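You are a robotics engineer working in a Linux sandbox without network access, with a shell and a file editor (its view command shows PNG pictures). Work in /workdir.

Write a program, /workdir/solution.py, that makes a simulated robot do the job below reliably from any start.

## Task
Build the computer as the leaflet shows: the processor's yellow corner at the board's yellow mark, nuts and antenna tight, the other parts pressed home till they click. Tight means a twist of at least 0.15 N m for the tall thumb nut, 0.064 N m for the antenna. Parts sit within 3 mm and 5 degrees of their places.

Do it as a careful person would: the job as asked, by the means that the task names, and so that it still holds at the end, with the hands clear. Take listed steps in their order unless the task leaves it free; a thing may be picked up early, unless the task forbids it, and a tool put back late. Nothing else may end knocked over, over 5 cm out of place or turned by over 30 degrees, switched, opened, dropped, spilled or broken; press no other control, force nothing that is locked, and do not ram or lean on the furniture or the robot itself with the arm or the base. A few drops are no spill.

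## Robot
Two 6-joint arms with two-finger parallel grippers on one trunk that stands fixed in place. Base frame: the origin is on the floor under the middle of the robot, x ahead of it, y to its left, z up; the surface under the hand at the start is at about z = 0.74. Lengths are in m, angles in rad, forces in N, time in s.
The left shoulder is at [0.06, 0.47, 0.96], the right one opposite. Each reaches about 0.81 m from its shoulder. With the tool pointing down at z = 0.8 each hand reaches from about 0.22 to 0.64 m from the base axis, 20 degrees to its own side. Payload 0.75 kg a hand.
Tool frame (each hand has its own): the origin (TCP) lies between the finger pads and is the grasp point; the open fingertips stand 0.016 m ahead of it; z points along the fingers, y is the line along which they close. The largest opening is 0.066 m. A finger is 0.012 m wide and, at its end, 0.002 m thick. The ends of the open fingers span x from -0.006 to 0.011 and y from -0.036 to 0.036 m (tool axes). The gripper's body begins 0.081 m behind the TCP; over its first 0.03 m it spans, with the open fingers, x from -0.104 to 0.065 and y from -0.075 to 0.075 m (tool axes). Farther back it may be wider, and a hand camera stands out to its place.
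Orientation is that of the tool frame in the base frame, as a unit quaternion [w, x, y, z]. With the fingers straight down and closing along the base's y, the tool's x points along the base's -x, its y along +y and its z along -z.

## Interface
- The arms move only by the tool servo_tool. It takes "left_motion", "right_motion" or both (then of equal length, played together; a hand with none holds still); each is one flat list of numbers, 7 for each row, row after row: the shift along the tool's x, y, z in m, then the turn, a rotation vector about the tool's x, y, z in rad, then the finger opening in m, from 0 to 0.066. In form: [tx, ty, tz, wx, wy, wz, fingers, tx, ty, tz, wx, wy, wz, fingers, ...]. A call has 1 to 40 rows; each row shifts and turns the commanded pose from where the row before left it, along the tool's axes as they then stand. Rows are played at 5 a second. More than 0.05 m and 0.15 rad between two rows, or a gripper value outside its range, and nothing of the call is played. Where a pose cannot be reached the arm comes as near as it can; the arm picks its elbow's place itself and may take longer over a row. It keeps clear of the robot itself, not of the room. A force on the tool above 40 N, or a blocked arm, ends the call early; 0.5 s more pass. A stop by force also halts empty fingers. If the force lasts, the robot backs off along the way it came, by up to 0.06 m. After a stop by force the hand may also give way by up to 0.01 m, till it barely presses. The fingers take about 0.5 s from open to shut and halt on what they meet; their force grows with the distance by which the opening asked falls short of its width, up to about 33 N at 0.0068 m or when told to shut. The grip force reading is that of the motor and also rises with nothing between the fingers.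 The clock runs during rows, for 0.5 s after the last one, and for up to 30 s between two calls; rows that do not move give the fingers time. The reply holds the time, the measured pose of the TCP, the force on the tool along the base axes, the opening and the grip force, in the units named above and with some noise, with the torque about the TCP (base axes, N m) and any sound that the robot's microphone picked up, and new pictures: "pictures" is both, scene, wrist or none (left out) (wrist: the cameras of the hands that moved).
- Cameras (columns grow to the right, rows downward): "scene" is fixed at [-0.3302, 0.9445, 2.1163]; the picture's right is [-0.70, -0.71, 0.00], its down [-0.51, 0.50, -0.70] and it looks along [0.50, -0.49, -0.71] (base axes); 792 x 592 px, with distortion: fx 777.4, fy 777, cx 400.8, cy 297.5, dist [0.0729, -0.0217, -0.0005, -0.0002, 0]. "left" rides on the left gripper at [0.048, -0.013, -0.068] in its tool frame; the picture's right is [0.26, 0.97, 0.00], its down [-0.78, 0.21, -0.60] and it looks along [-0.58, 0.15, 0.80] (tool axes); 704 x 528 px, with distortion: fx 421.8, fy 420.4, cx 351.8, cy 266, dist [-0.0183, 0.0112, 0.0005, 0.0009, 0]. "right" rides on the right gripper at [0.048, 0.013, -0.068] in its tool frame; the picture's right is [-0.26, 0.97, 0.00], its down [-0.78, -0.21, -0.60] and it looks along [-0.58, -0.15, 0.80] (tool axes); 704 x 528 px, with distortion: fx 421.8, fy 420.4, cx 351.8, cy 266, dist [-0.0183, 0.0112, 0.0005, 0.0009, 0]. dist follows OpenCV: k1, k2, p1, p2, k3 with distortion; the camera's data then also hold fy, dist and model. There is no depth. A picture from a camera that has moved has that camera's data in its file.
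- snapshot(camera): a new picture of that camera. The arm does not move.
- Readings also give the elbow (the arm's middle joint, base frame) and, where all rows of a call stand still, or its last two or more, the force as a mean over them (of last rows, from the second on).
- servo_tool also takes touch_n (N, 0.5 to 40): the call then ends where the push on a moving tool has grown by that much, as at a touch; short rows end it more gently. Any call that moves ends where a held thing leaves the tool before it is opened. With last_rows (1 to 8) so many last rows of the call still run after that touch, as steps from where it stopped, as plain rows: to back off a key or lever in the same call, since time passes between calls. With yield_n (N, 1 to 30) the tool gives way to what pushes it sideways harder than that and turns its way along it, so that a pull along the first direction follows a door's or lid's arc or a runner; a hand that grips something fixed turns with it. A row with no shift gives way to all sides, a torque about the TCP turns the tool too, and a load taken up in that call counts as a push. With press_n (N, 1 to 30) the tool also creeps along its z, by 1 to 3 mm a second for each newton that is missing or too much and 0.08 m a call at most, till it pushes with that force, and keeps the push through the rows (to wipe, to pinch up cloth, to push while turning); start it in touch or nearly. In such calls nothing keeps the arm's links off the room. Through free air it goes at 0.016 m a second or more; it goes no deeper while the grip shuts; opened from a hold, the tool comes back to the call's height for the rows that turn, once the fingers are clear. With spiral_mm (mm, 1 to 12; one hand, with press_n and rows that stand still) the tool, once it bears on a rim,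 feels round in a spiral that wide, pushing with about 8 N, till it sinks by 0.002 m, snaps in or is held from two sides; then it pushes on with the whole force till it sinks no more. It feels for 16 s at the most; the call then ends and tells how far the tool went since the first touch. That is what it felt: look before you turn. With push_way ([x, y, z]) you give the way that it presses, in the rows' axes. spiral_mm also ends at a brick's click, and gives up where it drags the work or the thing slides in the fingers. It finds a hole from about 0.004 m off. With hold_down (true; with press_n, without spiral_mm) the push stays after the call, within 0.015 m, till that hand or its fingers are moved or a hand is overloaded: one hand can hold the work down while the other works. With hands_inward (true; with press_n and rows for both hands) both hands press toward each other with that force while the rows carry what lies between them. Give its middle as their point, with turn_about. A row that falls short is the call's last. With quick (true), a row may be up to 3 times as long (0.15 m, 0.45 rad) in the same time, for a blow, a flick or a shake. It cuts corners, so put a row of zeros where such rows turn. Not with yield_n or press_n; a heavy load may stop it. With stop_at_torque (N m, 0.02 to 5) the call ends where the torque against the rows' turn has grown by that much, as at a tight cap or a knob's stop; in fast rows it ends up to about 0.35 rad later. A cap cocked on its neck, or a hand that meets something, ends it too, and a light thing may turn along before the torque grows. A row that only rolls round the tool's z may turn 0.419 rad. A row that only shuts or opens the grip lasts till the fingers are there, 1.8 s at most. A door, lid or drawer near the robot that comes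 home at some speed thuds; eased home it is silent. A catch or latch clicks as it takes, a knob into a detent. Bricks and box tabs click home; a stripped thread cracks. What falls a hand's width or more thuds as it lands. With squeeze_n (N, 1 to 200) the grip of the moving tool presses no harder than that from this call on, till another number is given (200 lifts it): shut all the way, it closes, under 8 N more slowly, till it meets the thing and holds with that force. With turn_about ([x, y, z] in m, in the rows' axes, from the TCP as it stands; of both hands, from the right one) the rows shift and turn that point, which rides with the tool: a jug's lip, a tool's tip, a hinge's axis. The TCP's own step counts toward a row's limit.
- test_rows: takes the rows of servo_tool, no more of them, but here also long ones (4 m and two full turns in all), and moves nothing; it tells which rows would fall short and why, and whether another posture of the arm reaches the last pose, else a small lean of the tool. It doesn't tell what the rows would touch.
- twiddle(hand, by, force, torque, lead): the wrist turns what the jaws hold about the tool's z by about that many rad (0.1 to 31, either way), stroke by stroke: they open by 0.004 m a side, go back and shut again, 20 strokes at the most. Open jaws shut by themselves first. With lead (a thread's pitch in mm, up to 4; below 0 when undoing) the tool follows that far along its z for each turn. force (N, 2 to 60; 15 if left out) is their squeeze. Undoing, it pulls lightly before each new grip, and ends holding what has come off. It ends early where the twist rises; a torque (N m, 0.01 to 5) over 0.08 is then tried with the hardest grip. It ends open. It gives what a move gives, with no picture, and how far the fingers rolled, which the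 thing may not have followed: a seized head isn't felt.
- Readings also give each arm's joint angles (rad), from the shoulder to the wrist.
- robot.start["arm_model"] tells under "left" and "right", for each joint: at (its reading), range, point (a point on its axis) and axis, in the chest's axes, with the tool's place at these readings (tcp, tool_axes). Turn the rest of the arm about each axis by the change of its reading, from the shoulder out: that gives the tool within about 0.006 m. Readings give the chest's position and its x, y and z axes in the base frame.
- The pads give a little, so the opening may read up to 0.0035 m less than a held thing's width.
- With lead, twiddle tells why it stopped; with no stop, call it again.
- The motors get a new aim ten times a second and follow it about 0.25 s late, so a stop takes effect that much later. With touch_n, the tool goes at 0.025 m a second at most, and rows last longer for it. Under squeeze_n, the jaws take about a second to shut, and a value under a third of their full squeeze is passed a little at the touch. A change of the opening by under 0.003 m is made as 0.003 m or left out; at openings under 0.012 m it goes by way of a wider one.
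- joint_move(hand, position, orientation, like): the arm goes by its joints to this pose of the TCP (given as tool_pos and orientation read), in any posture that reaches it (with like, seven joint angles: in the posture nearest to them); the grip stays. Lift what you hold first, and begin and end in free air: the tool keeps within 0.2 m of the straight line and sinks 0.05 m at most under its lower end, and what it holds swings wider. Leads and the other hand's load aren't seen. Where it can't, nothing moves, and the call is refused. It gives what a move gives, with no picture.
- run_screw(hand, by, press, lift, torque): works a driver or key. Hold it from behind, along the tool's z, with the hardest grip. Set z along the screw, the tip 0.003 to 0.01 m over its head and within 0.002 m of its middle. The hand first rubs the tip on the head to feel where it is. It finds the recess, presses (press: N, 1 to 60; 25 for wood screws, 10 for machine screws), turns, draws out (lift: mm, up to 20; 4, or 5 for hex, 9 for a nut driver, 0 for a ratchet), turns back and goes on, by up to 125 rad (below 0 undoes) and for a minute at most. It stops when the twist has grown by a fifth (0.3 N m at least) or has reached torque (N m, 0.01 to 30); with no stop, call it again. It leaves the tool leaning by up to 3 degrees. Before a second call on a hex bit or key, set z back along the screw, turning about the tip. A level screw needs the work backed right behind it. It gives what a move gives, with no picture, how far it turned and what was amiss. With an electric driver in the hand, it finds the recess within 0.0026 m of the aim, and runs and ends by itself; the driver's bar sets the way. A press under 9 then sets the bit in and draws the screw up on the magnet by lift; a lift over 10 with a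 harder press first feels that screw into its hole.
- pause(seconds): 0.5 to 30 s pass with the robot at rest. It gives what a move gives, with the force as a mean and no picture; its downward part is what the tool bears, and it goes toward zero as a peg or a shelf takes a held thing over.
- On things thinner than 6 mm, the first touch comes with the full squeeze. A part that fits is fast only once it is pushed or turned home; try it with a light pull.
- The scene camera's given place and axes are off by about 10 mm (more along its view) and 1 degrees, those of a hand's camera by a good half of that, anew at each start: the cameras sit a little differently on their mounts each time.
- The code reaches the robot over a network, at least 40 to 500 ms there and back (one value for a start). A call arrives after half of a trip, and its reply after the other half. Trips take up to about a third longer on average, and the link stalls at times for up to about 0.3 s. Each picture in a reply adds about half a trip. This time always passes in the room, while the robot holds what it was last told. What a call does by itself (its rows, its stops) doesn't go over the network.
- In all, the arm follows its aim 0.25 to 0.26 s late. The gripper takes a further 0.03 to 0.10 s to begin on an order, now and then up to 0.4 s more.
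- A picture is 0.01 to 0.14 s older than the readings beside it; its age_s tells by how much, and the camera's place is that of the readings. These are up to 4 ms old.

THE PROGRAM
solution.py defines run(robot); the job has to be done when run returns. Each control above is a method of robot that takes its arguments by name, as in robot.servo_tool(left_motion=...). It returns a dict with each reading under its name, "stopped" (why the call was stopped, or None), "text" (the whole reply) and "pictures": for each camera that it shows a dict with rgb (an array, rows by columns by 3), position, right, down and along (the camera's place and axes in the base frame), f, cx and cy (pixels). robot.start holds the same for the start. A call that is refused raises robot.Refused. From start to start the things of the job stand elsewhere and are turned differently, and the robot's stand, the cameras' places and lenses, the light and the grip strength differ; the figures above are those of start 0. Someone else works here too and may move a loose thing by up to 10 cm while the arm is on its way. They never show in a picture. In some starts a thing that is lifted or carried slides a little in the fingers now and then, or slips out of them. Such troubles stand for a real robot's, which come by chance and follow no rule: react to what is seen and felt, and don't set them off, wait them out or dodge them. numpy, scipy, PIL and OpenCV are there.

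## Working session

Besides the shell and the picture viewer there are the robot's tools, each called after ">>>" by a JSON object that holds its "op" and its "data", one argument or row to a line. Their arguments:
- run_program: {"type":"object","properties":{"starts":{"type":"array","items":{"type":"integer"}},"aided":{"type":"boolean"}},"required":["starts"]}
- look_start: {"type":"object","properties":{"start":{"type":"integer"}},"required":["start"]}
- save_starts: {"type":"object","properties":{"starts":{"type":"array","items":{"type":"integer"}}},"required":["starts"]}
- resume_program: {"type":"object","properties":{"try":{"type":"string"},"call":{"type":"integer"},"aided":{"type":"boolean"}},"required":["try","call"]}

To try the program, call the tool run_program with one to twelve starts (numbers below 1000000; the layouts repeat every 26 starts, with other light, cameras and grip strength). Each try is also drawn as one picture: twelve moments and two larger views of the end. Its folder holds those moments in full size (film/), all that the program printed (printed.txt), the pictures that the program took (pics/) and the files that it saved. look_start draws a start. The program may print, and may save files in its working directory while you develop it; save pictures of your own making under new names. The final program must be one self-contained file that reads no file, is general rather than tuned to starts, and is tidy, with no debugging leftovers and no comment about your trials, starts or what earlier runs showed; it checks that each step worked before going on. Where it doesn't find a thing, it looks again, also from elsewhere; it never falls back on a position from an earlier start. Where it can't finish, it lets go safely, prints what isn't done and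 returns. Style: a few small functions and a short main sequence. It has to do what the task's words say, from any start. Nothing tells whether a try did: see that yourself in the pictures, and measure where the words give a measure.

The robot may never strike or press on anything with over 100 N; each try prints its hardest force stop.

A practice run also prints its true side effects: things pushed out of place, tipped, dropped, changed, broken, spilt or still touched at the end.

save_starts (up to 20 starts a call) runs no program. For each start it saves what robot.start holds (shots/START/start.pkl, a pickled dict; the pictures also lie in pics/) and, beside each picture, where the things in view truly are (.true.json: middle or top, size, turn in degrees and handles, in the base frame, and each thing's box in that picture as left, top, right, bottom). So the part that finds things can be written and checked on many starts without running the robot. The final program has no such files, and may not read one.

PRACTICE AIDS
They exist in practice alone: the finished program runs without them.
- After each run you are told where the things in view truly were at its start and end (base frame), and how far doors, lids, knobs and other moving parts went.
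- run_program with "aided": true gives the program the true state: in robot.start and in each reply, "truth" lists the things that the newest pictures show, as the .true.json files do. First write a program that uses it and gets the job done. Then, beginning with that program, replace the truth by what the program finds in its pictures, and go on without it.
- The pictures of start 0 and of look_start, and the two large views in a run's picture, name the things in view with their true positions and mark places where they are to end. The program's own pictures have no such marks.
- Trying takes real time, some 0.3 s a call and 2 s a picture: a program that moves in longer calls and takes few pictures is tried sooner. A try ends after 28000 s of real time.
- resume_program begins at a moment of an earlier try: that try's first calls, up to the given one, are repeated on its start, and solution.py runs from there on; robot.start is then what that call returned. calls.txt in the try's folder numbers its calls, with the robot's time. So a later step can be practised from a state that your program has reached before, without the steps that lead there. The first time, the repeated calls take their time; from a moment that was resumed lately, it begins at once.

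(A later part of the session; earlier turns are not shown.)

```bash
cd /workdir && echo 277; awk '/===== proc/{f=1} f' runs/058_start277/say.txt | grep -v " 0.0 0 u" | cut -c1-170 | head -60; echo 265; grep -n "mishap" runs/058_start265/say.txt
```

```text
277
   . ===== processor
   . plan [  0.5   0.   21.1   0.  -10.    0. ] 0.0 [-0.29  0.75  1.41 -0.05  0.81  0.08] [-0.82  0.79  1.3   0.14  0.94 -0.95]
   . left travel [0.569 0.314 0.809] spare 0.007 2
   . fit 99 left processor stand 0.92 460 u 1.3 [-0.9  0.4  0.1 -0.   0.1  0.1]
   . fit 99 left processor 0.93 370 u 0.8 [ 0.1  0.   0.1 -0.3  0.6  0.1]
   . fit 101 left processor stand 0.94 551 u 0.7 [-0.1 -0.2  0.   0.  -0.  -0. ]
   . fit 101 left processor 0.92 431 u 0.7 [ 0.  -0.   0.1 -0.2 -0.4 -0.1]
   . at grip [-0.3  0.2 -0.5 -0.3  0.3 -0. ]
narrow # 103 p [569.6 314.6 778.5] lag [ 1.  4.  2. -1.  2.  5.] F [-1.  -0.1  3.5] gap 35.5
   . on ledge [-1.3  0.3  0.7  0.1 -0.2 -0.3]
shut # 105 p [570.4 314.3 776. ] lag [-1.  4.  6.  3.  3.  1.] F [-0.6  0.   6.3] gap 32.8
shut # 106 p [570.4 314.3 775.9] lag [-1.  4.  6.  3.  4.  1.] F [-1.5 -0.2  7.5] gap 32.8
haul # 107 p [568.3 315.  780.3] lag [ -1. -40.  -2.   2.   2.  -1.] F [-0.4 -1.1 -7.7] gap 32.8
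haul # 108 p [570.8 314.2 788. ] lag [ -1. -40.  -1.   3.   4.   2.] F [ 3.2 -1.3 -6.3] gap 32.8
haul # 109 p [571.4 314.  799.5] lag [ -1. -41.  -3.   5.  13.   7.] F [ 4.8 -1.2 -6.9] gap 32.8
haul # 110 p [569.6 315.4 811.2] lag [ -2. -38. -11.   2.  18.   1.] F [-1.5  0.5 -6.7] gap 32.8
== kept 110 picked processor t 191.8
   . left travel [0.452 0.095 0.812] spare 0.0069 2
  ! 111 servo_tool {} stopped in row 13 (left hand): the held thing left the tool; the commanded pose is now the measured one []
111 mishap I have lost the processor
== kept 111 mishap  t 195.4
  ! 114 servo_tool {} None ['left hand out of reach, approached as far as the arm can: row 3 (row 3: the arm is stretched; short by 0.008 m and 0.017 rad)']
   . left travel [0.442 0.25  1.002] spare 0.007 1
   . fit 119 left board 0.94 900 u 0.4 [ 0.1 -0.   0.2 -0.  -0.   0.1]
   . fit 119 left processor stand 1.0 64 u 1.1 [-0.7 -0.3 -0.2 -0.   0.   0. ]
   . fit 119 left memory rack 0.89 74 u 1.2 [ 0.7 -0.4 -0.  -0.  -0.  -0. ]
   . fit 119 left drive rack 0.99 114 u 0.7 [-0.4  0.2 -0.1  0.   0.  -0. ]
   . fit 119 left card rack 0.84 288 u 0.9 [-0.4  0.1 -0.2  0.   0.  -0. ]
   . fit 119 left cooler 0.68 212 u 0.3 [ 0.  -0.2  0.1  0.  -0.   0. ]
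   . fit 119 left thumb nut 1.0 5 u 0.2 [ 0.1 -0.1 -0.  -0.  -0.   0.1]
   . fit 119 left fan 0.8 107 u 0.4 [ 0.2 -0.2 -0.1 -0.   0.   0. ]
   . fit 119 left processor 0.43 135 u 1.7 [-0.4  2.4 -0.3  1.3  7.4  1.5]
   . recognise processor True processor stand 0.426 0.62 [0. 0.] 0
   . fit 119 left processor 0.37 121 u 2.9 [-8.6 -1.5  0.3 -0.2 -1.4  0.1]
   . recognise processor True board 0.3665 0.62 [0. 0.] 0
   . fit 119 left processor 0.21 129 u 2.5 [14.2  8.7  5.2 -5.1  1.7  8. ]
   . recognise processor True board 0.2132 0.62 [0.069 0.095] -11
   . fit 119 left processor 0.08 134 u 0.8 [ 0.6  6.3  0.   0.  -0.   0.5]
   . recognise processor True table 0.077 0.5241 [0.535 0.261] -60
   . left travel [0.362 0.3   1.002] spare 0.007 1
   . fit 121 left board 0.91 900 u 0.6 [ 0.1  0.   0.2 -0.  -0.  -0.1]
   . fit 121 left processor stand 1.0 32 u 0.2 [-0.   0.1  0.   0.  -0.   0. ]
   . fit 121 left memory rack 0.84 641 u 0.9 [ 0.2  0.  -0.2 -0.   0.   0. ]
   . fit 121 left drive rack 0.97 151 u 0.6 [-0.3 -0.1 -0.1  0.   0.  -0. ]
   . fit 121 left card rack 0.82 265 u 0.6 [-0.3  0.  -0.1  0.   0.  -0. ]
   . fit 121 left thumb nut 0.93 80 u 0.7 [ 0.4  0.1  0.1  0.  -0.  -0.4]
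   . fit 121 left fan 0.94 53 u 0.6 [ 0.3 -0.   0.1  0.  -0.  -0. ]
   . fit 121 left processor 0.38 63 u 0.1 [-0.1 -0.1 -0.1 -0.2  0.1 -0. ]
   . recognise processor True processor stand 0.376 0.62 [0. 0.] 0
   . fit 121 left processor 0.31 91 u 0.5 [ 1.4 -0.3  0.7 -0.2  0.3 -0.2]
   . recognise processor True board 0.3092 0.62 [0. 0.] 0
   . fit 121 left processor 0.1 8 u 0.2 [-0.9  0.4 -0.8  0.2 -0.2 -0.3]
   . recognise processor True board 0.0 0.62 [0.069 0.095] -11
   . fit 121 left processor 0.04 66 u 0.0 [ 0.   0.2 -0.   0.   0.  -0. ]
   . recognise processor True table 0.0363 0.5097 [0.655 0.471] 90
   . left travel [0.503 0.202 1.002] spare 0.007 1
   . fit 123 left board 0.92 900 u 0.6 [-0.   0.3  0.1  0.  -0.  -0. ]
   . fit 123 left processor stand 1.0 75 u 1.0 [-0.2 -0.6 -0.  -0.   0.  -0. ]
   . fit 123 left drive rack 0.99 101 u 0.6 [-0.2  0.3 -0.1  0.   0.  -0. ]
   . fit 123 left card rack 0.88 332 u 0.4 [-0.   0.  -0.1  0.   0.  -0. ]
265
323:295 mishap I have lost the thumb nut
324:== kept 295 mishap  t 555.9
```

```bash
cd /workdir && wc -l src/*.py && cat src/a_* src/b_* src/c_*
```

```text
   81 src/a_geometry.py
   84 src/b_solids.py
  135 src/c_parts.py
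  236 src/d_vision.py
  101 src/e_belief.py
  201 src/f_arms.py
  123 src/g_moves.py
  154 src/h_desk.py
  132 src/i_finding.py
  224 src/j_taking.py
  156 src/k_fitting.py
   98 src/l_main.py
 1725 total
"""Builds the toy computer of the leaflet with two soft arms and their hand cameras.

Every part, the board and the fingers are known as 3D shapes. Fitting their edges to the hand
camera's pictures tells where a part stands, how it sits in the fingers and where its seat is.
"""
import copy
import itertools

import cv2
import numpy as np
from scipy.spatial.transform import Rotation

MM, DEG = 1e-3, np.pi / 180
TABLE_Z = 0.74
X, Y, Z = np.eye(3)
norm = np.linalg.norm


# ---------------------------------------------------------------- poses

def rot(vector):
    return cv2.Rodrigues(np.asarray(vector, float))[0]


def rotvec(R):
    return Rotation.from_matrix(R[:3, :3]).as_rotvec()


def pose(R=np.eye(3), p=(0, 0, 0)):
    T = np.eye(4)
    T[:3, :3], T[:3, 3] = R, p
    return T


def shift(x=0.0, y=0.0, z=0.0):
    return pose(p=(x, y, z))


def turn(axis, angle):
    return pose(rot(axis * angle))


def inv(T):
    return pose(T[:3, :3].T, -T[:3, :3].T @ T[:3, 3])


def apply(T, points):
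    return np.asarray(points) @ T[:3, :3].T + T[:3, 3]


def twist_of(T):
    return np.r_[T[:3, 3], rotvec(T)]


def moved(T, twist):
    """T shifted and turned along its own axes."""
    return T @ pose(rot(twist[3:]), twist[:3])


def adjoint(T):
    """Maps a small twist in T's own axes to the same motion in the axes that T is given in."""
    R, p = T[:3, :3], T[:3, 3]
    return np.block([[R, np.cross(p, R.T).T], [np.zeros((3, 3)), R]])


def yaw_of(T):
    return np.arctan2(T[1, 0] - T[0, 1], T[0, 0] + T[1, 1])


def on_table(x, y, yaw, z=0.0):
    return shift(x, y, TABLE_Z + z) @ turn(Z, yaw)


def wrap(angle, period=2 * np.pi):
    return (angle + period / 2) % period - period / 2


def spread(mm, degrees):
    """Standard deviations of a twist, one column for each of its six ways."""
    return np.diag(np.r_[np.ones(3) * mm * MM, np.ones(3) * degrees * DEG])


# ---------------------------------------------------------------- shapes

DULL, OUTLINED, SHARP = range(3)


class Solid:
    """A convex piece between two rings of corners (mm), with a colour. Pictures show none of its edges, its outline or all."""

    def __init__(self, lower, upper, colour, look=SHARP):
        lower, upper = np.array(lower, float) * MM, np.array(upper, float) * MM
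        n = len(lower)
        ring, after = np.arange(n), (np.arange(n) + 1) % n
        self.corners, self.colour, self.look = np.r_[lower, upper], np.array(colour, float), look
        sides = np.cross(upper[after] - lower, upper - lower[after])
        caps = [np.cross(c - c[0], c[after] - c[0]).sum(0) for c in (lower, upper)]
        normals = np.r_[sides, caps]
        middles = np.r_[(lower + upper + lower[after] + upper[after]) / 4, [lower.mean(0), upper.mean(0)]]
        normals *= np.sign(np.sum(normals * (middles - self.corners.mean(0)), 1))[:, None]
        self.normals = normals / norm(normals, axis=1)[:, None]
        self.offsets = np.sum(self.normals * middles, 1)
        self.edges = self.corners[np.r_[np.c_[ring, after], np.c_[ring, after] + n, np.c_[after, after + n]]]
        self.edge_faces = np.r_[np.c_[ring, ring * 0 + n], np.c_[ring, ring * 0 + n + 1], np.c_[ring, after]]

    def placed(self, T):
        twin = copy.copy(self)
        twin.corners, twin.edges, twin.normals = apply(T, self.corners), apply(T, self.edges), self.normals @ T[:3, :3].T
        twin.offsets = self.offsets + twin.normals @ T[:3, 3]
        return twin


def prism(outline, z, colour, taper=1.0, look=SHARP):
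    outline = np.array(outline, float)
    top = outline.mean(0) + (outline - outline.mean(0)) * taper
    return Solid([(*p, z[0]) for p in outline], [(*p, z[1]) for p in top], colour, look)


def box(x, y, z, colour, look=SHARP):
    """Each extent is a pair (from, to), or a half size about zero."""
    x, y = [(-e, e) if np.isscalar(e) else e for e in (x, y)]
    return prism([(x[0], y[0]), (x[1], y[0]), (x[1], y[1]), (x[0], y[1])], z, colour, look=look)


def post(x, y, radius, z, colour, taper=1.0, sides=20, look=SHARP):
    a = np.arange(sides) * 2 * np.pi / sides
    return prism(np.c_[x + radius * np.cos(a), y + radius * np.sin(a)], z, colour, taper, look)


def frame(x, y, inner, outer, z, colour, floor=None):
    """Four walls round a pocket, whose bottom may have a colour of its own."""
    (a, b), (c, d) = inner, outer
    pieces = [((-c, -a), (-d, d)), ((a, c), (-d, d)), ((-a, a), (-d, -b)), ((-a, a), (b, d))]
    walls = [box(np.add(u, x), np.add(v, y), z, colour) for u, v in pieces]
    return walls + ([box((x - a, x + a), (y - b, y + b), (z[0], z[1] - 2.5), floor, DULL)] if floor else [])


def pierced(x, radius, half, z, colour, sides=16):
    """A plate with a round hole in its middle."""
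    a = np.arange(sides + 1) * 2 * np.pi / sides
    rays = np.c_[np.cos(a), np.sin(a)]
    inner, outer = rays * radius + (x, 0), rays / np.abs(rays).max(1)[:, None] * half + (x, 0)
    return [prism([inner[k], outer[k], outer[k + 1], inner[k + 1]], z, colour) for k in range(sides)]


class Shape:
    """Solids that move together."""

    def __init__(self, solids):
        self.solids = solids
        self.first_face = first = np.cumsum([0] + [len(s.normals) for s in solids])[:-1]
        self.corners = np.concatenate([s.corners for s in solids])
        self.first_corner = np.cumsum([0] + [len(s.corners) for s in solids])[:-1]
        self.normals = np.concatenate([s.normals for s in solids])
        self.offsets = np.concatenate([s.offsets for s in solids])
        self.edges = np.concatenate([s.edges for s in solids])
        self.edge_faces = np.concatenate([s.edge_faces + k for s, k in zip(solids, first)])
        a, b = self.normals[self.edge_faces.T]
        self.looks = np.minimum(np.concatenate([[s.look] * len(s.edges) for s in solids]), np.where(np.sum(a * b, 1) > 0.8, OUTLINED, SHARP))
        self.low, self.high = self.corners.min(0), self.corners.max(0)

    def distance(self, points):
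        """How far points lie outside the shape, at least."""
        beyond = points @ self.normals.T - self.offsets
        return np.maximum.reduceat(beyond, self.first_face, 1).min(1)


# ---------------------------------------------------------------- the kit (mm; x away from the robot, y left)

TABLE, GREEN, GOLD, CREAM = (160, 192, 218), (50, 112, 76), (182, 155, 65), (235, 238, 225)
RED, WHITE, GREY, BLUE = (160, 58, 52), (215, 222, 222), (175, 190, 197), (53, 102, 175)
YELLOW, TRAY, CAGE, STEEL = (215, 190, 68), (78, 82, 88), (140, 150, 160), (195, 198, 200)
BLACK, BRASS, COPPER, ORANGE = (50, 53, 58), (115, 95, 35), (120, 72, 45), (185, 108, 55)
TEAL, PURPLE, SHROUD, DARK = (50, 145, 157), (112, 70, 175), (75, 82, 93), (22, 24, 26)
ALLOY = (160, 163, 163)
DECK, PCB, STUD = 10.5, 20.0, 46.0


def tint(colour, factor):
    return tuple(np.multiply(colour, factor))


def slot(x, y, inner, outer, colour):
    return frame(x, y, inner, outer, (PCB, PCB + 6.8), colour, tint(colour, 0.5))


def board():
    solids = [box((-169.4, 79.2), (-181.4, 117.2), (3, DECK), TRAY), box((-162.6, 72.4), (-118.3, 109.6), (PCB - 0.3, PCB), GREEN),
              *frame(0, 0, (21, 21), (25, 25), (PCB, 25.5), CREAM), box(21, 21, (PCB, 22.6), tint(CREAM, 0.85)),
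              box(18, 18, (22.6, 22.7), GOLD), prism([(-18.7, 35.2), (-35.2, 35.2), (-35.2, 18.7)], (PCB, PCB + 0.1), YELLOW),
              *slot(-90, 20, (2.6, 45.1), (4.55, 48.4), GREY), *slot(-150, 35, (2.6, 17.6), (4.55, 20.9), BLUE),
              *frame(-122, -96.1, (31.5, 11.7), (35, 13.9), (PCB, 22.5), BLACK),
              *frame(-80.1, -155, (2.8, 6.5), (7.9, 12), (DECK, 22.5), STEEL, DARK),
              post(-140.1, -155, 5.85, (DECK, 20.6), BRASS, sides=6), post(-140.1, -155, 2.85, (20.6, 27.8), BRASS)]
    for s in (-1, 1):
        solids += slot(-2.1, 58 * s, (66, 2.55), (69.3, 4.55), WHITE) + slot(-2.1, 81 * s, (66, 2.55), (69.3, 4.55), RED)
        solids += [post(STUD * s, 0, 4.95, (PCB, 28), tint(GREEN, 0.8)), post(STUD * s, 0, 4.95, (28, 28.1), STEEL),
                   post(STUD * s, 0, 3, (28.1, 42), STEEL)]
        solids += frame(19.9, -151.4 + 15.5 * s, (35.6, 4.6), (41.9, 12), (DECK, 32.7), CAGE, DARK)
    return solids + [box((-22, 61.8), (-155, -147.8), (DECK, 32.7), CAGE)]


def processor():
    return [box(18, 18, (0, 0.4), GOLD, DULL), box(19.9, 19.9, (0.4, 1.9), GREEN, OUTLINED), box(16.75, 16.75, (1.9, 5.1), GREEN, DULL),
            box(16.75, 16.75, (5.1, 5.2), ALLOY), prism([(-15.5, 15.5), (-4.4, 15.5), (-15.5, 4.4)], (5.8, 5.85), YELLOW)]


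def pedestal():
    return [box(24.8, 24.8, (0, 3.6), TRAY, OUTLINED), box(12, 12, (3.6, 16), tint(TRAY, 0.7), DULL)]


def cooler():
    solids = [box(28, 28, (0, 5.2), COPPER), box(26, 26, (5.2, 5.7), tint(COPPER, 0.5), DULL)]
    solids += [box(28, (y - 0.75, y + 0.75), (5.2, 28), ALLOY, SHARP if abs(y) > 22 else DULL) for y in np.linspace(-27.25, 27.25, 15)]
    for s in (-1, 1):
        solids += pierced(STUD * s, 3.9, (10, 11), (0, 3), ALLOY) + [box((28 * s, 36 * s), 11, (0, 3), ALLOY)]
    return solids


def nut():
    return [post(0, 0, 5.95, (0, 29.3), BLACK), post(0, 0, 10.45, (29.3, 39.1), BLACK), post(0, 0, 10.45, (39.1, 40), BLACK, 0.91),
            post(0, 0, 3.2, (40, 40.05), DARK)]


def fan():
    return [box(28, 28, (0, 15.5), BLACK), post(0, 0, 23, (15.5, 16), ORANGE, look=DULL)]


def memory(colour):
    labels = [box((5 * s, 55 * s), 3.6, (20.3, 27.2), BLACK) for s in (-1, 1)]
    return [box(64.5, 0.8, (0, 6), GOLD), box(66.2, 3.45, (6, 36), colour)] + labels


def drive():
    return [box(35, 4, (0, 100), TEAL)]


def flash():
    plug = 12.5
    return [box(2.25, 6, (0, plug), STEEL), box(4.2, 9.2, (plug, 52), YELLOW)]


def antenna():
    return [post(0, 0, 7.7, (0, 12), BRASS), post(0, 0, 6.75, (12, 52.5), BLACK, 0.965), post(0, 0, 6.5, (52.5, 93), BLACK, 0.66)]


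def heat_sink():
    base, fin = 6, 1.05
    fins = [box(31, (y - fin, y + fin), (base, 16), PURPLE) for y in np.linspace(fin - 11, 11 - fin, 5)]
    return fins + [box(31, 11, (0, base), PURPLE), box(30, 10, (base, 14), tint(PURPLE, 0.4), DULL)]


def graphics_card():
    fans = [post(0, 0, 29, (0, 0.05), DARK, sides=28).placed(shift(-0.0258, 0.038 * s, 0.0395) @ turn(Y, -np.pi / 2)) for s in (-1, 1)]
    return fans + [box(0.8, 44, (0, 7), GOLD), box(0.9, 80, (7, 75), tint(GREEN, 0.5)), box((-25.8, -1), 79.7, (9.3, 71.8), SHROUD)]


def sound_card():
    return [box(0.8, 16.6, (0, 7), GOLD), box(0.9, 49.7, (7, 55.7), BLUE, OUTLINED), box(3.8, 34.9, (8.3, 46.3), BLUE, OUTLINED)]


def rack(x, y, height):
    return [box(x, y, (0, height), TRAY)]


def memory_rack():
    return rack(75, 75, 20)


def drive_rack():
    return rack(43, 50, 22)


def holder():
    return rack(18, 55, 15)


def card_rack():
    return rack(55, 90, 26)


def trunk():
    """The room that the robot keeps its hands out of."""
    shoulders = [post(60, y, 115, (810, 1000), DARK, sides=12, look=DULL) for y in (-470, 470)]
    return shoulders + [box((-300, 160), 600, (740, 810), TABLE, DULL)]


def hand(gap):
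    """Fingers, rail, cameras and wrist in the tool frame."""
    def strut(tip, knee, y, z):
        rings = ((tip, (0, 1.8), 17.6), (knee, y, z))
        return [[(x[0], y[0], z), (x[0], y[1], z), (x[1], y[1], z), (x[1], y[0], z)] for x, y, z in rings]

    pieces = [(*strut((8.5, 2), (19.55, 9.95), (4.9, 27), -39), SHARP), (*strut((-1.3, 3), (-25, -9.3), (6.4, 23.5), -48), SHARP)]
    for knuckle in ([(19, -36.5), (25, -45), (27.5, -51), (27, -57), (21, -60), (10, -42)],
                    [(-22, -40), (-30, -51), (-30, -57), (-21, -60), (-8, -46)], [(-21, -58), (21, -58), (21, -82), (-21, -82)]):
        pieces.append(([(x, 5, z) for x, z in knuckle], [(x, 25, z) for x, z in knuckle], DULL))
    fingers = [Solid(*(np.array([a, b]) + (0, gap / MM / 2, 0)) * (1, s, 1), DARK, look) for a, b, look in pieces for s in (-1, 1)]
    body = [((-30, 24), 75, (-115, -81)), ((-104, -30), 25, (-160, -96)), ((-35, 35), 35, (-215, -115)), ((24, 62), 25, (-100, -86))]
    return fingers + [box(*extents, DARK, DULL) for extents in body]
```

```bash
cd /workdir && cat src/d_* src/e_*
```

```text
# ---------------------------------------------------------------- seeing

CHROMA = 2.0 * np.eye(3) - 1.0 / 3


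class View:
    """One picture without its distortion. T is the camera's pose in the base frame."""

    def __init__(self, picture, T, gain=1.0, camera=None):
        self.T, self.camera = T, camera
        self.f, self.c = np.array([picture["f"], picture["fy"]]), np.array([picture["cx"], picture["cy"]])
        K = np.array([[self.f[0], 0, self.c[0]], [0, self.f[1], self.c[1]], [0, 0, 1]])
        self.size = np.array(picture["rgb"].shape[1::-1])
        maps = cv2.initUndistortRectifyMap(K, np.array(picture["dist"], float), None, K, tuple(self.size), cv2.CV_32F)
        rgb = cv2.remap(np.float32(picture["rgb"]), *maps, cv2.INTER_CUBIC, borderMode=cv2.BORDER_REPLICATE)
        self.rgb = np.float32(rgb * gain)
        self.blurs = {}

    def blurred(self, sigma):
        if sigma not in self.blurs:
            self.blurs[sigma] = cv2.GaussianBlur(self.rgb, (0, 0), sigma) @ np.float32(CHROMA)
        return self.blurs[sigma]

    def sample(self, pixels, sigma):
        flat = np.float32(pixels.reshape(len(pixels), -1, 2))
        colours = cv2.remap(self.blurred(sigma), flat, None, cv2.INTER_LINEAR, borderMode=cv2.BORDER_REPLICATE)
        return colours.reshape(*pixels.shape[:-1], 3)

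    def pixels(self, points):
        """Where points given in the camera's axes appear."""
        return points[..., :2] / np.maximum(points[..., 2:], 1e-3) * self.f + self.c

    def rays(self, pixels):
        return np.c_[(pixels - self.c) / self.f, np.ones(len(pixels))]

    def ground(self, pixels, height):
        """Where pixels lie on a level plane that far above the table."""
        rays = self.rays(pixels) @ self.T[:3, :3].T
        return self.T[:3, 3] + rays * ((TABLE_Z + height - self.T[2, 3]) / np.minimum(rays[:, 2], -1e-3))[:, None]

    def inside(self, pixels, margin=4):
        return np.all((pixels > margin) & (pixels < self.size - 1 - margin), -1)


def render(view, scene, pixels):
    """Nearness (1 / depth), colour and owner of what `scene`, pairs of shape and pose, shows at pixels."""
    rays = view.rays(pixels)
    near, owner = np.zeros(len(rays)), np.full(len(rays), -1)
    colour = np.tile(np.array(TABLE, float), (len(rays), 1))
    u, v = np.ascontiguousarray(pixels.T)
    for index, (shape, T) in enumerate(scene):
        C = inv(view.T) @ T
        eye, corners = inv(C)[:3, 3], apply(C, shape.corners)
        seen = view.pixels(corners)
        low, high = np.minimum.reduceat(seen, shape.first_corner), np.maximum.reduceat(seen, shape.first_corner)
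        shown = np.maximum.reduceat(corners[:, 2], shape.first_corner) > 0
        shown &= np.all((high > pixels.min(0)) & (low < pixels.max(0)), 1)
        for k in np.flatnonzero(shown):
            solid = shape.solids[k]
            mine = np.flatnonzero((u > low[k, 0]) & (u < high[k, 0]) & (v > low[k, 1]) & (v < high[k, 1]))
            room = solid.offsets - solid.normals @ eye
            front = room < 0
            if not len(mine) or not front.any():
                continue
            w = (solid.normals @ C[:3, :3].T / room[:, None]) @ rays[mine].T
            enter = w[front].min(0)
            hit = enter > np.maximum(w[~front].max(0), near[mine])
            up = (solid.normals[front] @ T[2, :3])[w[front][:, hit].argmin(0)]
            near[mine[hit]], owner[mine[hit]] = enter[hit], index
            colour[mine[hit]] = solid.colour * (0.68 + 0.32 * np.maximum(up, -0.5))[:, None]
    return near, colour, owner


class Edges:
    """Points on the visible edges of the first body of a scene, with the step in colour expected across them."""

    def __init__(self, view, scene, spacing=4.0, most=900, margin=4):
        shape, T = scene[0]
        C = inv(view.T) @ T
        facing = (shape.offsets < shape.normals @ inv(C)[:3, 3])[shape.edge_faces].sum(1)
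        ends = apply(C, shape.edges)
        ids = np.flatnonzero((facing > 0) & (facing <= shape.looks))
        depth = np.maximum(ends[ids, :, 2].mean(1), 0.04)
        length = norm(ends[ids, 1] - ends[ids, 0], axis=1) / depth * view.f[0]
        count = np.clip(np.round(length / spacing), length > 1.5, 150).astype(int)
        along = (np.arange(count.sum()) - np.repeat(np.cumsum(count) - count, count) + 0.5) / np.repeat(count, count)
        ids = np.repeat(ids, count)
        way = ends[ids, 1] - ends[ids, 0]
        points = ends[ids, 0] + way * along[:, None]
        pixels = view.pixels(points)
        tangent = view.pixels(points + way * 1e-3) - pixels
        across = tangent[:, ::-1] * (-1, 1) / (norm(tangent, axis=1)[:, None] + 1e-12)
        keep = np.flatnonzero((points[:, 2] > 0.015) & view.inside(pixels, margin))
        step = np.zeros((len(points), 3))
        if len(keep):
            p, a = pixels[keep], across[keep]
            near, colour, owner = render(view, scene, np.r_[p, p + 1.2 * a, p - 1.2 * a])
            near, colour, owner = near.reshape(3, -1), colour.reshape(3, -1, 3), owner.reshape(3, -1)
            step[keep] = (colour[1] - colour[2]) @ CHROMA
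            clear = (near[0] * (points[keep, 2] - 0.2 * MM) < 1) & np.any(owner[1:] == 0, 0)
            keep = keep[clear & (norm(step[keep], axis=1) > 0.15 * colour[1:].mean((0, 2)) + 12)]
        if len(keep) > most:
            keep = keep[np.linspace(0, len(keep) - 1, most).astype(int)]
        self.points, self.across, self.step = apply(inv(C), points[keep]), across[keep], step[keep]
        self.ids, self.along, self.count = ids[keep], along[keep], len(keep)

    def response(self, change):
        """How well changes in colour (edge points first, colour last) agree with the expected steps."""
        size = norm(self.step, axis=1)
        along = np.einsum("n...c,nc->n...", change, np.float32(self.step / size[:, None]))
        agreement = along / (np.sqrt(np.einsum("...c,...c", change, change)) + 4)
        return (along.T / size).T * np.abs(agreement)

    def flow(self, view, C):
        """Pixels of the points with the body at C in the camera's axes, and their change per twist."""
        points = apply(C, self.points)
        n = self.across * view.f / points[:, 2:]
        pull = np.c_[n, -np.sum(n * points[:, :2], 1) / points[:, 2]] @ C[:3, :3]
        return view.pixels(points), np.c_[pull, np.cross(self.points, pull)]

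    def match(self, view, pixels, reach):
        """Distance across each edge to the best step in the picture, and how good that step is."""
        offsets = np.arange(-reach - 1.5, reach + 1.6, 0.5)
        line = view.sample(pixels[:, None] + self.across[:, None] * offsets[:, None], 0.7)
        offsets, score = offsets[2:-2], self.response(line[:, 4:] - line[:, :-4])
        left, middle, right = score[:, :-2], score[:, 1:-1], score[:, 2:]
        peaks = np.clip(middle / 0.22, 0, 1) * (middle >= left) * (middle > right)
        best = np.argmax((peaks + 0.3 * middle * (peaks > 0)) * np.exp(-0.5 * (offsets[1:-1] / reach) ** 2), 1)
        left, middle, right, peaks = [a[np.arange(self.count), best] for a in (left, middle, right, peaks)]
        fine = 0.25 * (left - right) / np.minimum(left - 2 * middle + right, -1e-6)
        return offsets[1:-1][best] + np.clip(fine, -0.25, 0.25), peaks * view.inside(pixels)


def search(view, scene, freedom):
    """The pose, within the spread `freedom` about its present one, at which the first body's edges fit best."""
    T, rng = scene[0][1], np.random.default_rng(0)
    edges = Edges(view, scene, 5.0, 220, -30)
    if edges.count < 10:
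        return T
    C = inv(view.T) @ T
    sways, ways = np.linalg.svd(edges.flow(view, C)[1] @ freedom / np.sqrt(edges.count), full_matrices=False)[1:]
    if norm(sways) < 1.2:
        return T
    freedom, pool, scale, width = freedom @ ways.T, np.zeros((1, 6)), np.ones(6), np.clip(norm(sways) / 3, 1.0, 12)
    tries = 12000 if sways[2] > 12 else 1200
    while True:
        pool = np.r_[pool, pool[rng.integers(len(pool), size=tries)] + rng.normal(size=(tries, 6)) * scale * (sways > 0.5)]
        twists = pool @ freedom.T
        turned = C[:3, :3] @ Rotation.from_rotvec(twists[:, 3:]).as_matrix()
        points = (edges.points @ turned.reshape(-1, 3).T).reshape(edges.count, -1, 3) + apply(C, twists[:, :3])
        pixels, across = view.pixels(points), edges.across[:, None] * max(width, 1.2)
        sigma = max(0.7, round(width * 0.6))
        change = view.sample(pixels + across, sigma) - view.sample(pixels - across, sigma)
        score = np.clip(edges.response(change) / 0.4, -0.3, 1).mean(0) - 0.003 * np.sum(pool ** 2, 1)
        pool = pool[np.argsort(-score)[:20]]
        if width < 0.9:
            return moved(T, freedom @ pool[0])
        scale = np.minimum(0.6, 1.2 * width / (sways + 1e-6))
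        width, tries = width * 0.65, np.clip(tries // 2, 400, 2000)


def refine(view, scene, freedom, prior):
    """Fits the first body of the scene, which may leave `prior` by the twist freedom @ u with u ~ N(0, 1).

    Gives the share of its edge points that fit, their number, u and the covariance of u.
    """
    u = np.linalg.solve(freedom, twist_of(inv(prior) @ scene[0][1]))
    for step, reach in enumerate((4, 2.5, 1.5, 1.5)):
        edges = Edges(view, scene) if step % 2 == 0 else edges
        if not edges.count:
            return 0.0, 0, u, np.eye(6)
        pixels, flow = edges.flow(view, inv(view.T) @ scene[0][1])
        (distance, good), J, du = edges.match(view, pixels, reach), flow @ freedom, 0 * u
        for _ in range(6):
            weight = 0.5 * good / (1 + ((distance - J @ du) / (0.45 * reach)) ** 2) ** 2
            normal = J.T @ (J * weight[:, None]) + np.eye(6)
            du = np.linalg.solve(normal, J.T @ (weight * distance) - u)
        u = u + du
        scene[0] = (scene[0][0], moved(prior, freedom @ u))
    return np.mean(good * (np.abs(distance) < 1.2)), edges.count, u, np.linalg.inv(normal)


def hues(rgb):
    """Colours in units in which about 1 is a clear difference, whatever the shade."""
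    total = rgb.sum(-1) + 60
    return np.stack([np.log(total) / 0.4, (rgb[..., 0] - rgb[..., 1]) / total / 0.05, (rgb[..., 1] - rgb[..., 2]) / total / 0.05], -1)


def likeness(seen, expected):
    size = 1 + 0.2 * norm(expected[..., 1:], axis=-1)
    return np.exp(-0.5 * np.sum((seen - expected) ** 2, -1) / size ** 2)


def stencil(view, shape, T):
    """Points (in its own axes) that show a shape and the table round it, their hues and their weights."""
    corners = view.pixels(apply(inv(view.T) @ T, shape.corners))
    low, high = corners.min(0), corners.max(0)
    grid = np.stack(np.meshgrid(*np.linspace(low - 0.2 * (high - low), high + 0.2 * (high - low), 22).T), -1).reshape(-1, 2)
    near, colour, owner = render(view, [(shape, T)], grid)
    on = owner == 0
    points = np.where(on[:, None], apply(view.T, view.rays(grid) / np.maximum(near, 1e-3)[:, None]), view.ground(grid, 0))
    round_it = cv2.dilate(np.uint8(on).reshape(22, 22), np.ones((5, 5))).ravel() > on
    kind = np.unique(np.round(hues(colour) / 2), axis=0, return_inverse=True)[1].ravel()
    weight = on / np.sqrt(np.bincount(kind)[kind])
    weight = 0.7 * weight / max(weight.sum(), 1e-9) + 0.3 * round_it / max(round_it.sum(), 1)
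    keep = np.flatnonzero(weight)[::2]
    return apply(inv(T), points[keep]), hues(colour[keep]), weight[keep] / weight[keep].sum()


def spot(view, shape, yaws, scene, count=3):
    """The likeliest poses of a shape on the table by the colours of a picture, where `scene` hides nothing."""
    step = np.clip(np.min((shape.high - shape.low)[:2]) / 7, 4 * MM, 16 * MM)
    places = np.stack(np.meshgrid(np.arange(0.2, 0.9, step), np.arange(-0.7, 0.7, step), TABLE_Z), -1).reshape(-1, 3)
    pixels = view.pixels(apply(inv(view.T), places + (shape.high + shape.low) * Z / 2))
    shown = view.inside(pixels) & (norm(places - view.T[:3, 3], axis=1) < 0.62)
    places, pixels = places[shown], pixels[shown]
    colours = hues(cv2.GaussianBlur(view.rgb, (0, 0), 1.0))
    busy = cv2.dilate(np.uint8(likeness(colours, hues(np.array(TABLE))) < 0.6), np.ones((7, 7)))
    places = places[busy[tuple(np.int32(pixels).T[::-1])] > 0]
    grid = np.stack(np.meshgrid(*[np.arange(0, n, 4.0) for n in view.size]), -1)
    free = render(view, scene, grid.reshape(-1, 2))[2].reshape(grid.shape[:2]) < 0
    colours[..., 0] += 99 * (cv2.resize(np.uint8(free), tuple(view.size), interpolation=cv2.INTER_NEAREST) == 0)
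    cells, found = np.unique(np.round(places / 0.25), axis=0, return_inverse=True)[1].ravel(), []
    for here in (places[cells == k] for k in np.unique(cells)):
        for yaw in yaws:
            points, expected, weight = stencil(view, shape, on_table(*here.mean(0)[:2], yaw))
            pixels = view.pixels(apply(inv(view.T), points @ rot(Z * yaw).T) + (here @ view.T[:3, :3])[:, None])
            seen = cv2.remap(colours, np.float32(pixels), None, cv2.INTER_NEAREST, borderValue=99)
            score = (likeness(seen, np.float32(expected)) + 0.35 * (seen[..., 0] > 90)) @ weight
            found += [(score[k], *here[k, :2], yaw) for k in np.argsort(-score)[:30]]
    best = []
    for score, x, y, yaw in sorted(found, reverse=True):
        if len(best) < count and all(norm((x, y) - T[:2, 3]) > 4 * step or abs(wrap(yaw - yaw_of(T))) > 1 for _, T in best):
            best.append((score, on_table(x, y, yaw)))
    return best


# ---------------------------------------------------------------- what is known, and how well

def planar(mm, degrees):
    return spread(np.array([mm, mm, 0]), np.array([0, 0, degrees]))


class Body:
    """Something rigid whose pose `local` in the frame of its parent is estimated."""

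    def __init__(self, world, name, solids=None):
        self.world, self.name, self.shape = world, name, solids and Shape(solids)
        self.parent = self.local = None
        self.slots = slice(len(world.cov), len(world.cov) + 6)
        world.cov = np.pad(world.cov, (0, 6))
        world.bodies.append(self)

    def put(self, parent, local, doubt):
        self.parent, self.local = parent, local
        self.world.cov[self.slots], self.world.cov[:, self.slots] = 0, 0
        self.loosen(doubt)

    def loosen(self, doubt):
        self.world.cov[self.slots, self.slots] += doubt @ doubt.T

    def doubts(self):
        """By how much it may have moved since it was last seen: as a rule, and at worst."""
        return [spread(0, 0)]

    def correct(self, change):
        self.local = moved(self.local, change)

    def known(self):
        return self.local is not None and (self.parent is None or self.parent.known())

    def pose(self):
        return self.parent.pose() @ self.local if self.parent else self.local

    def jacobian(self):
        """Its twist, in its own axes, for a change of the whole estimate."""
        J = adjoint(inv(self.local)) @ self.parent.jacobian() if self.parent else np.zeros((6, len(self.world.cov)))
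        J[:, self.slots] += np.eye(6)
        return J

    def family(self):
        """The body and what stands in it or is held by it."""
        return [self] + [b for b in self.world.bodies if b.parent is self and b.shape and b.local is not None]

    def whole(self):
        return Shape(self.shape.solids + [s.placed(b.local) for b in self.family()[1:] for s in b.shape.solids])


class World:
    """A Kalman filter over the poses of all things, the arms' joint errors and the cameras' mounts."""

    def __init__(self):
        self.bodies, self.cov = [], np.zeros((0, 0))

    def scene(self, without=()):
        return [(b.shape, b.pose()) for b in self.bodies if b.shape and b.known() and b not in without]

    def estimate(self):
        return self.cov.copy(), [dict(vars(b)) for b in self.bodies]

    def restore(self, estimate):
        self.cov = estimate[0].copy()
        for body, state in zip(self.bodies, estimate[1]):
            vars(body).update(state)

    def measure(self, view, body, least):
        """Searches a picture for a body; gives the share of its edges that fit, and learns from them if it is at least `least`."""
        view.T, T = view.camera.pose(), body.pose()
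        scene = [(body.whole(), T)] + self.scene(body.family())
        J = body.jacobian() - adjoint(inv(T) @ view.T) @ view.camera.jacobian()
        freedom = np.linalg.cholesky(J @ self.cov @ J.T + spread(0.1, 0.04) ** 2)
        scene[0] = (scene[0][0], search(view, scene, freedom))
        share, count, u, left = refine(view, scene, freedom, T)
        DEBUG(view, scene, body, share, count, u)
        share *= count >= 20 and norm(u) < 6
        if share >= least:
            gain = np.linalg.solve(freedom, J @ self.cov).T
            self.cov = self.cov - gain @ (np.eye(6) - left) @ gain.T
            for b in self.bodies:
                if b.local is not None:
                    b.correct(gain[b.slots] @ u)
        return share

    def fit(self, body, *views, doubts=None, least=0.35):
        """Fits a body to pictures of one moment, allowing for the least doubt that explains them; gives the best share, or 0."""
        before = after = self.estimate()
        best = [0.0]
        for doubt in doubts or body.doubts():
            if np.mean(best) < 0.65:
                body.loosen(doubt)
                shares = [self.measure(view, body, least) for view in views]
                if max(shares) >= least and np.mean(shares) > 1.15 * np.mean(best):
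                    best, after = shares, self.estimate()
                self.restore(before)
        self.restore(after)
        return max(best)
```

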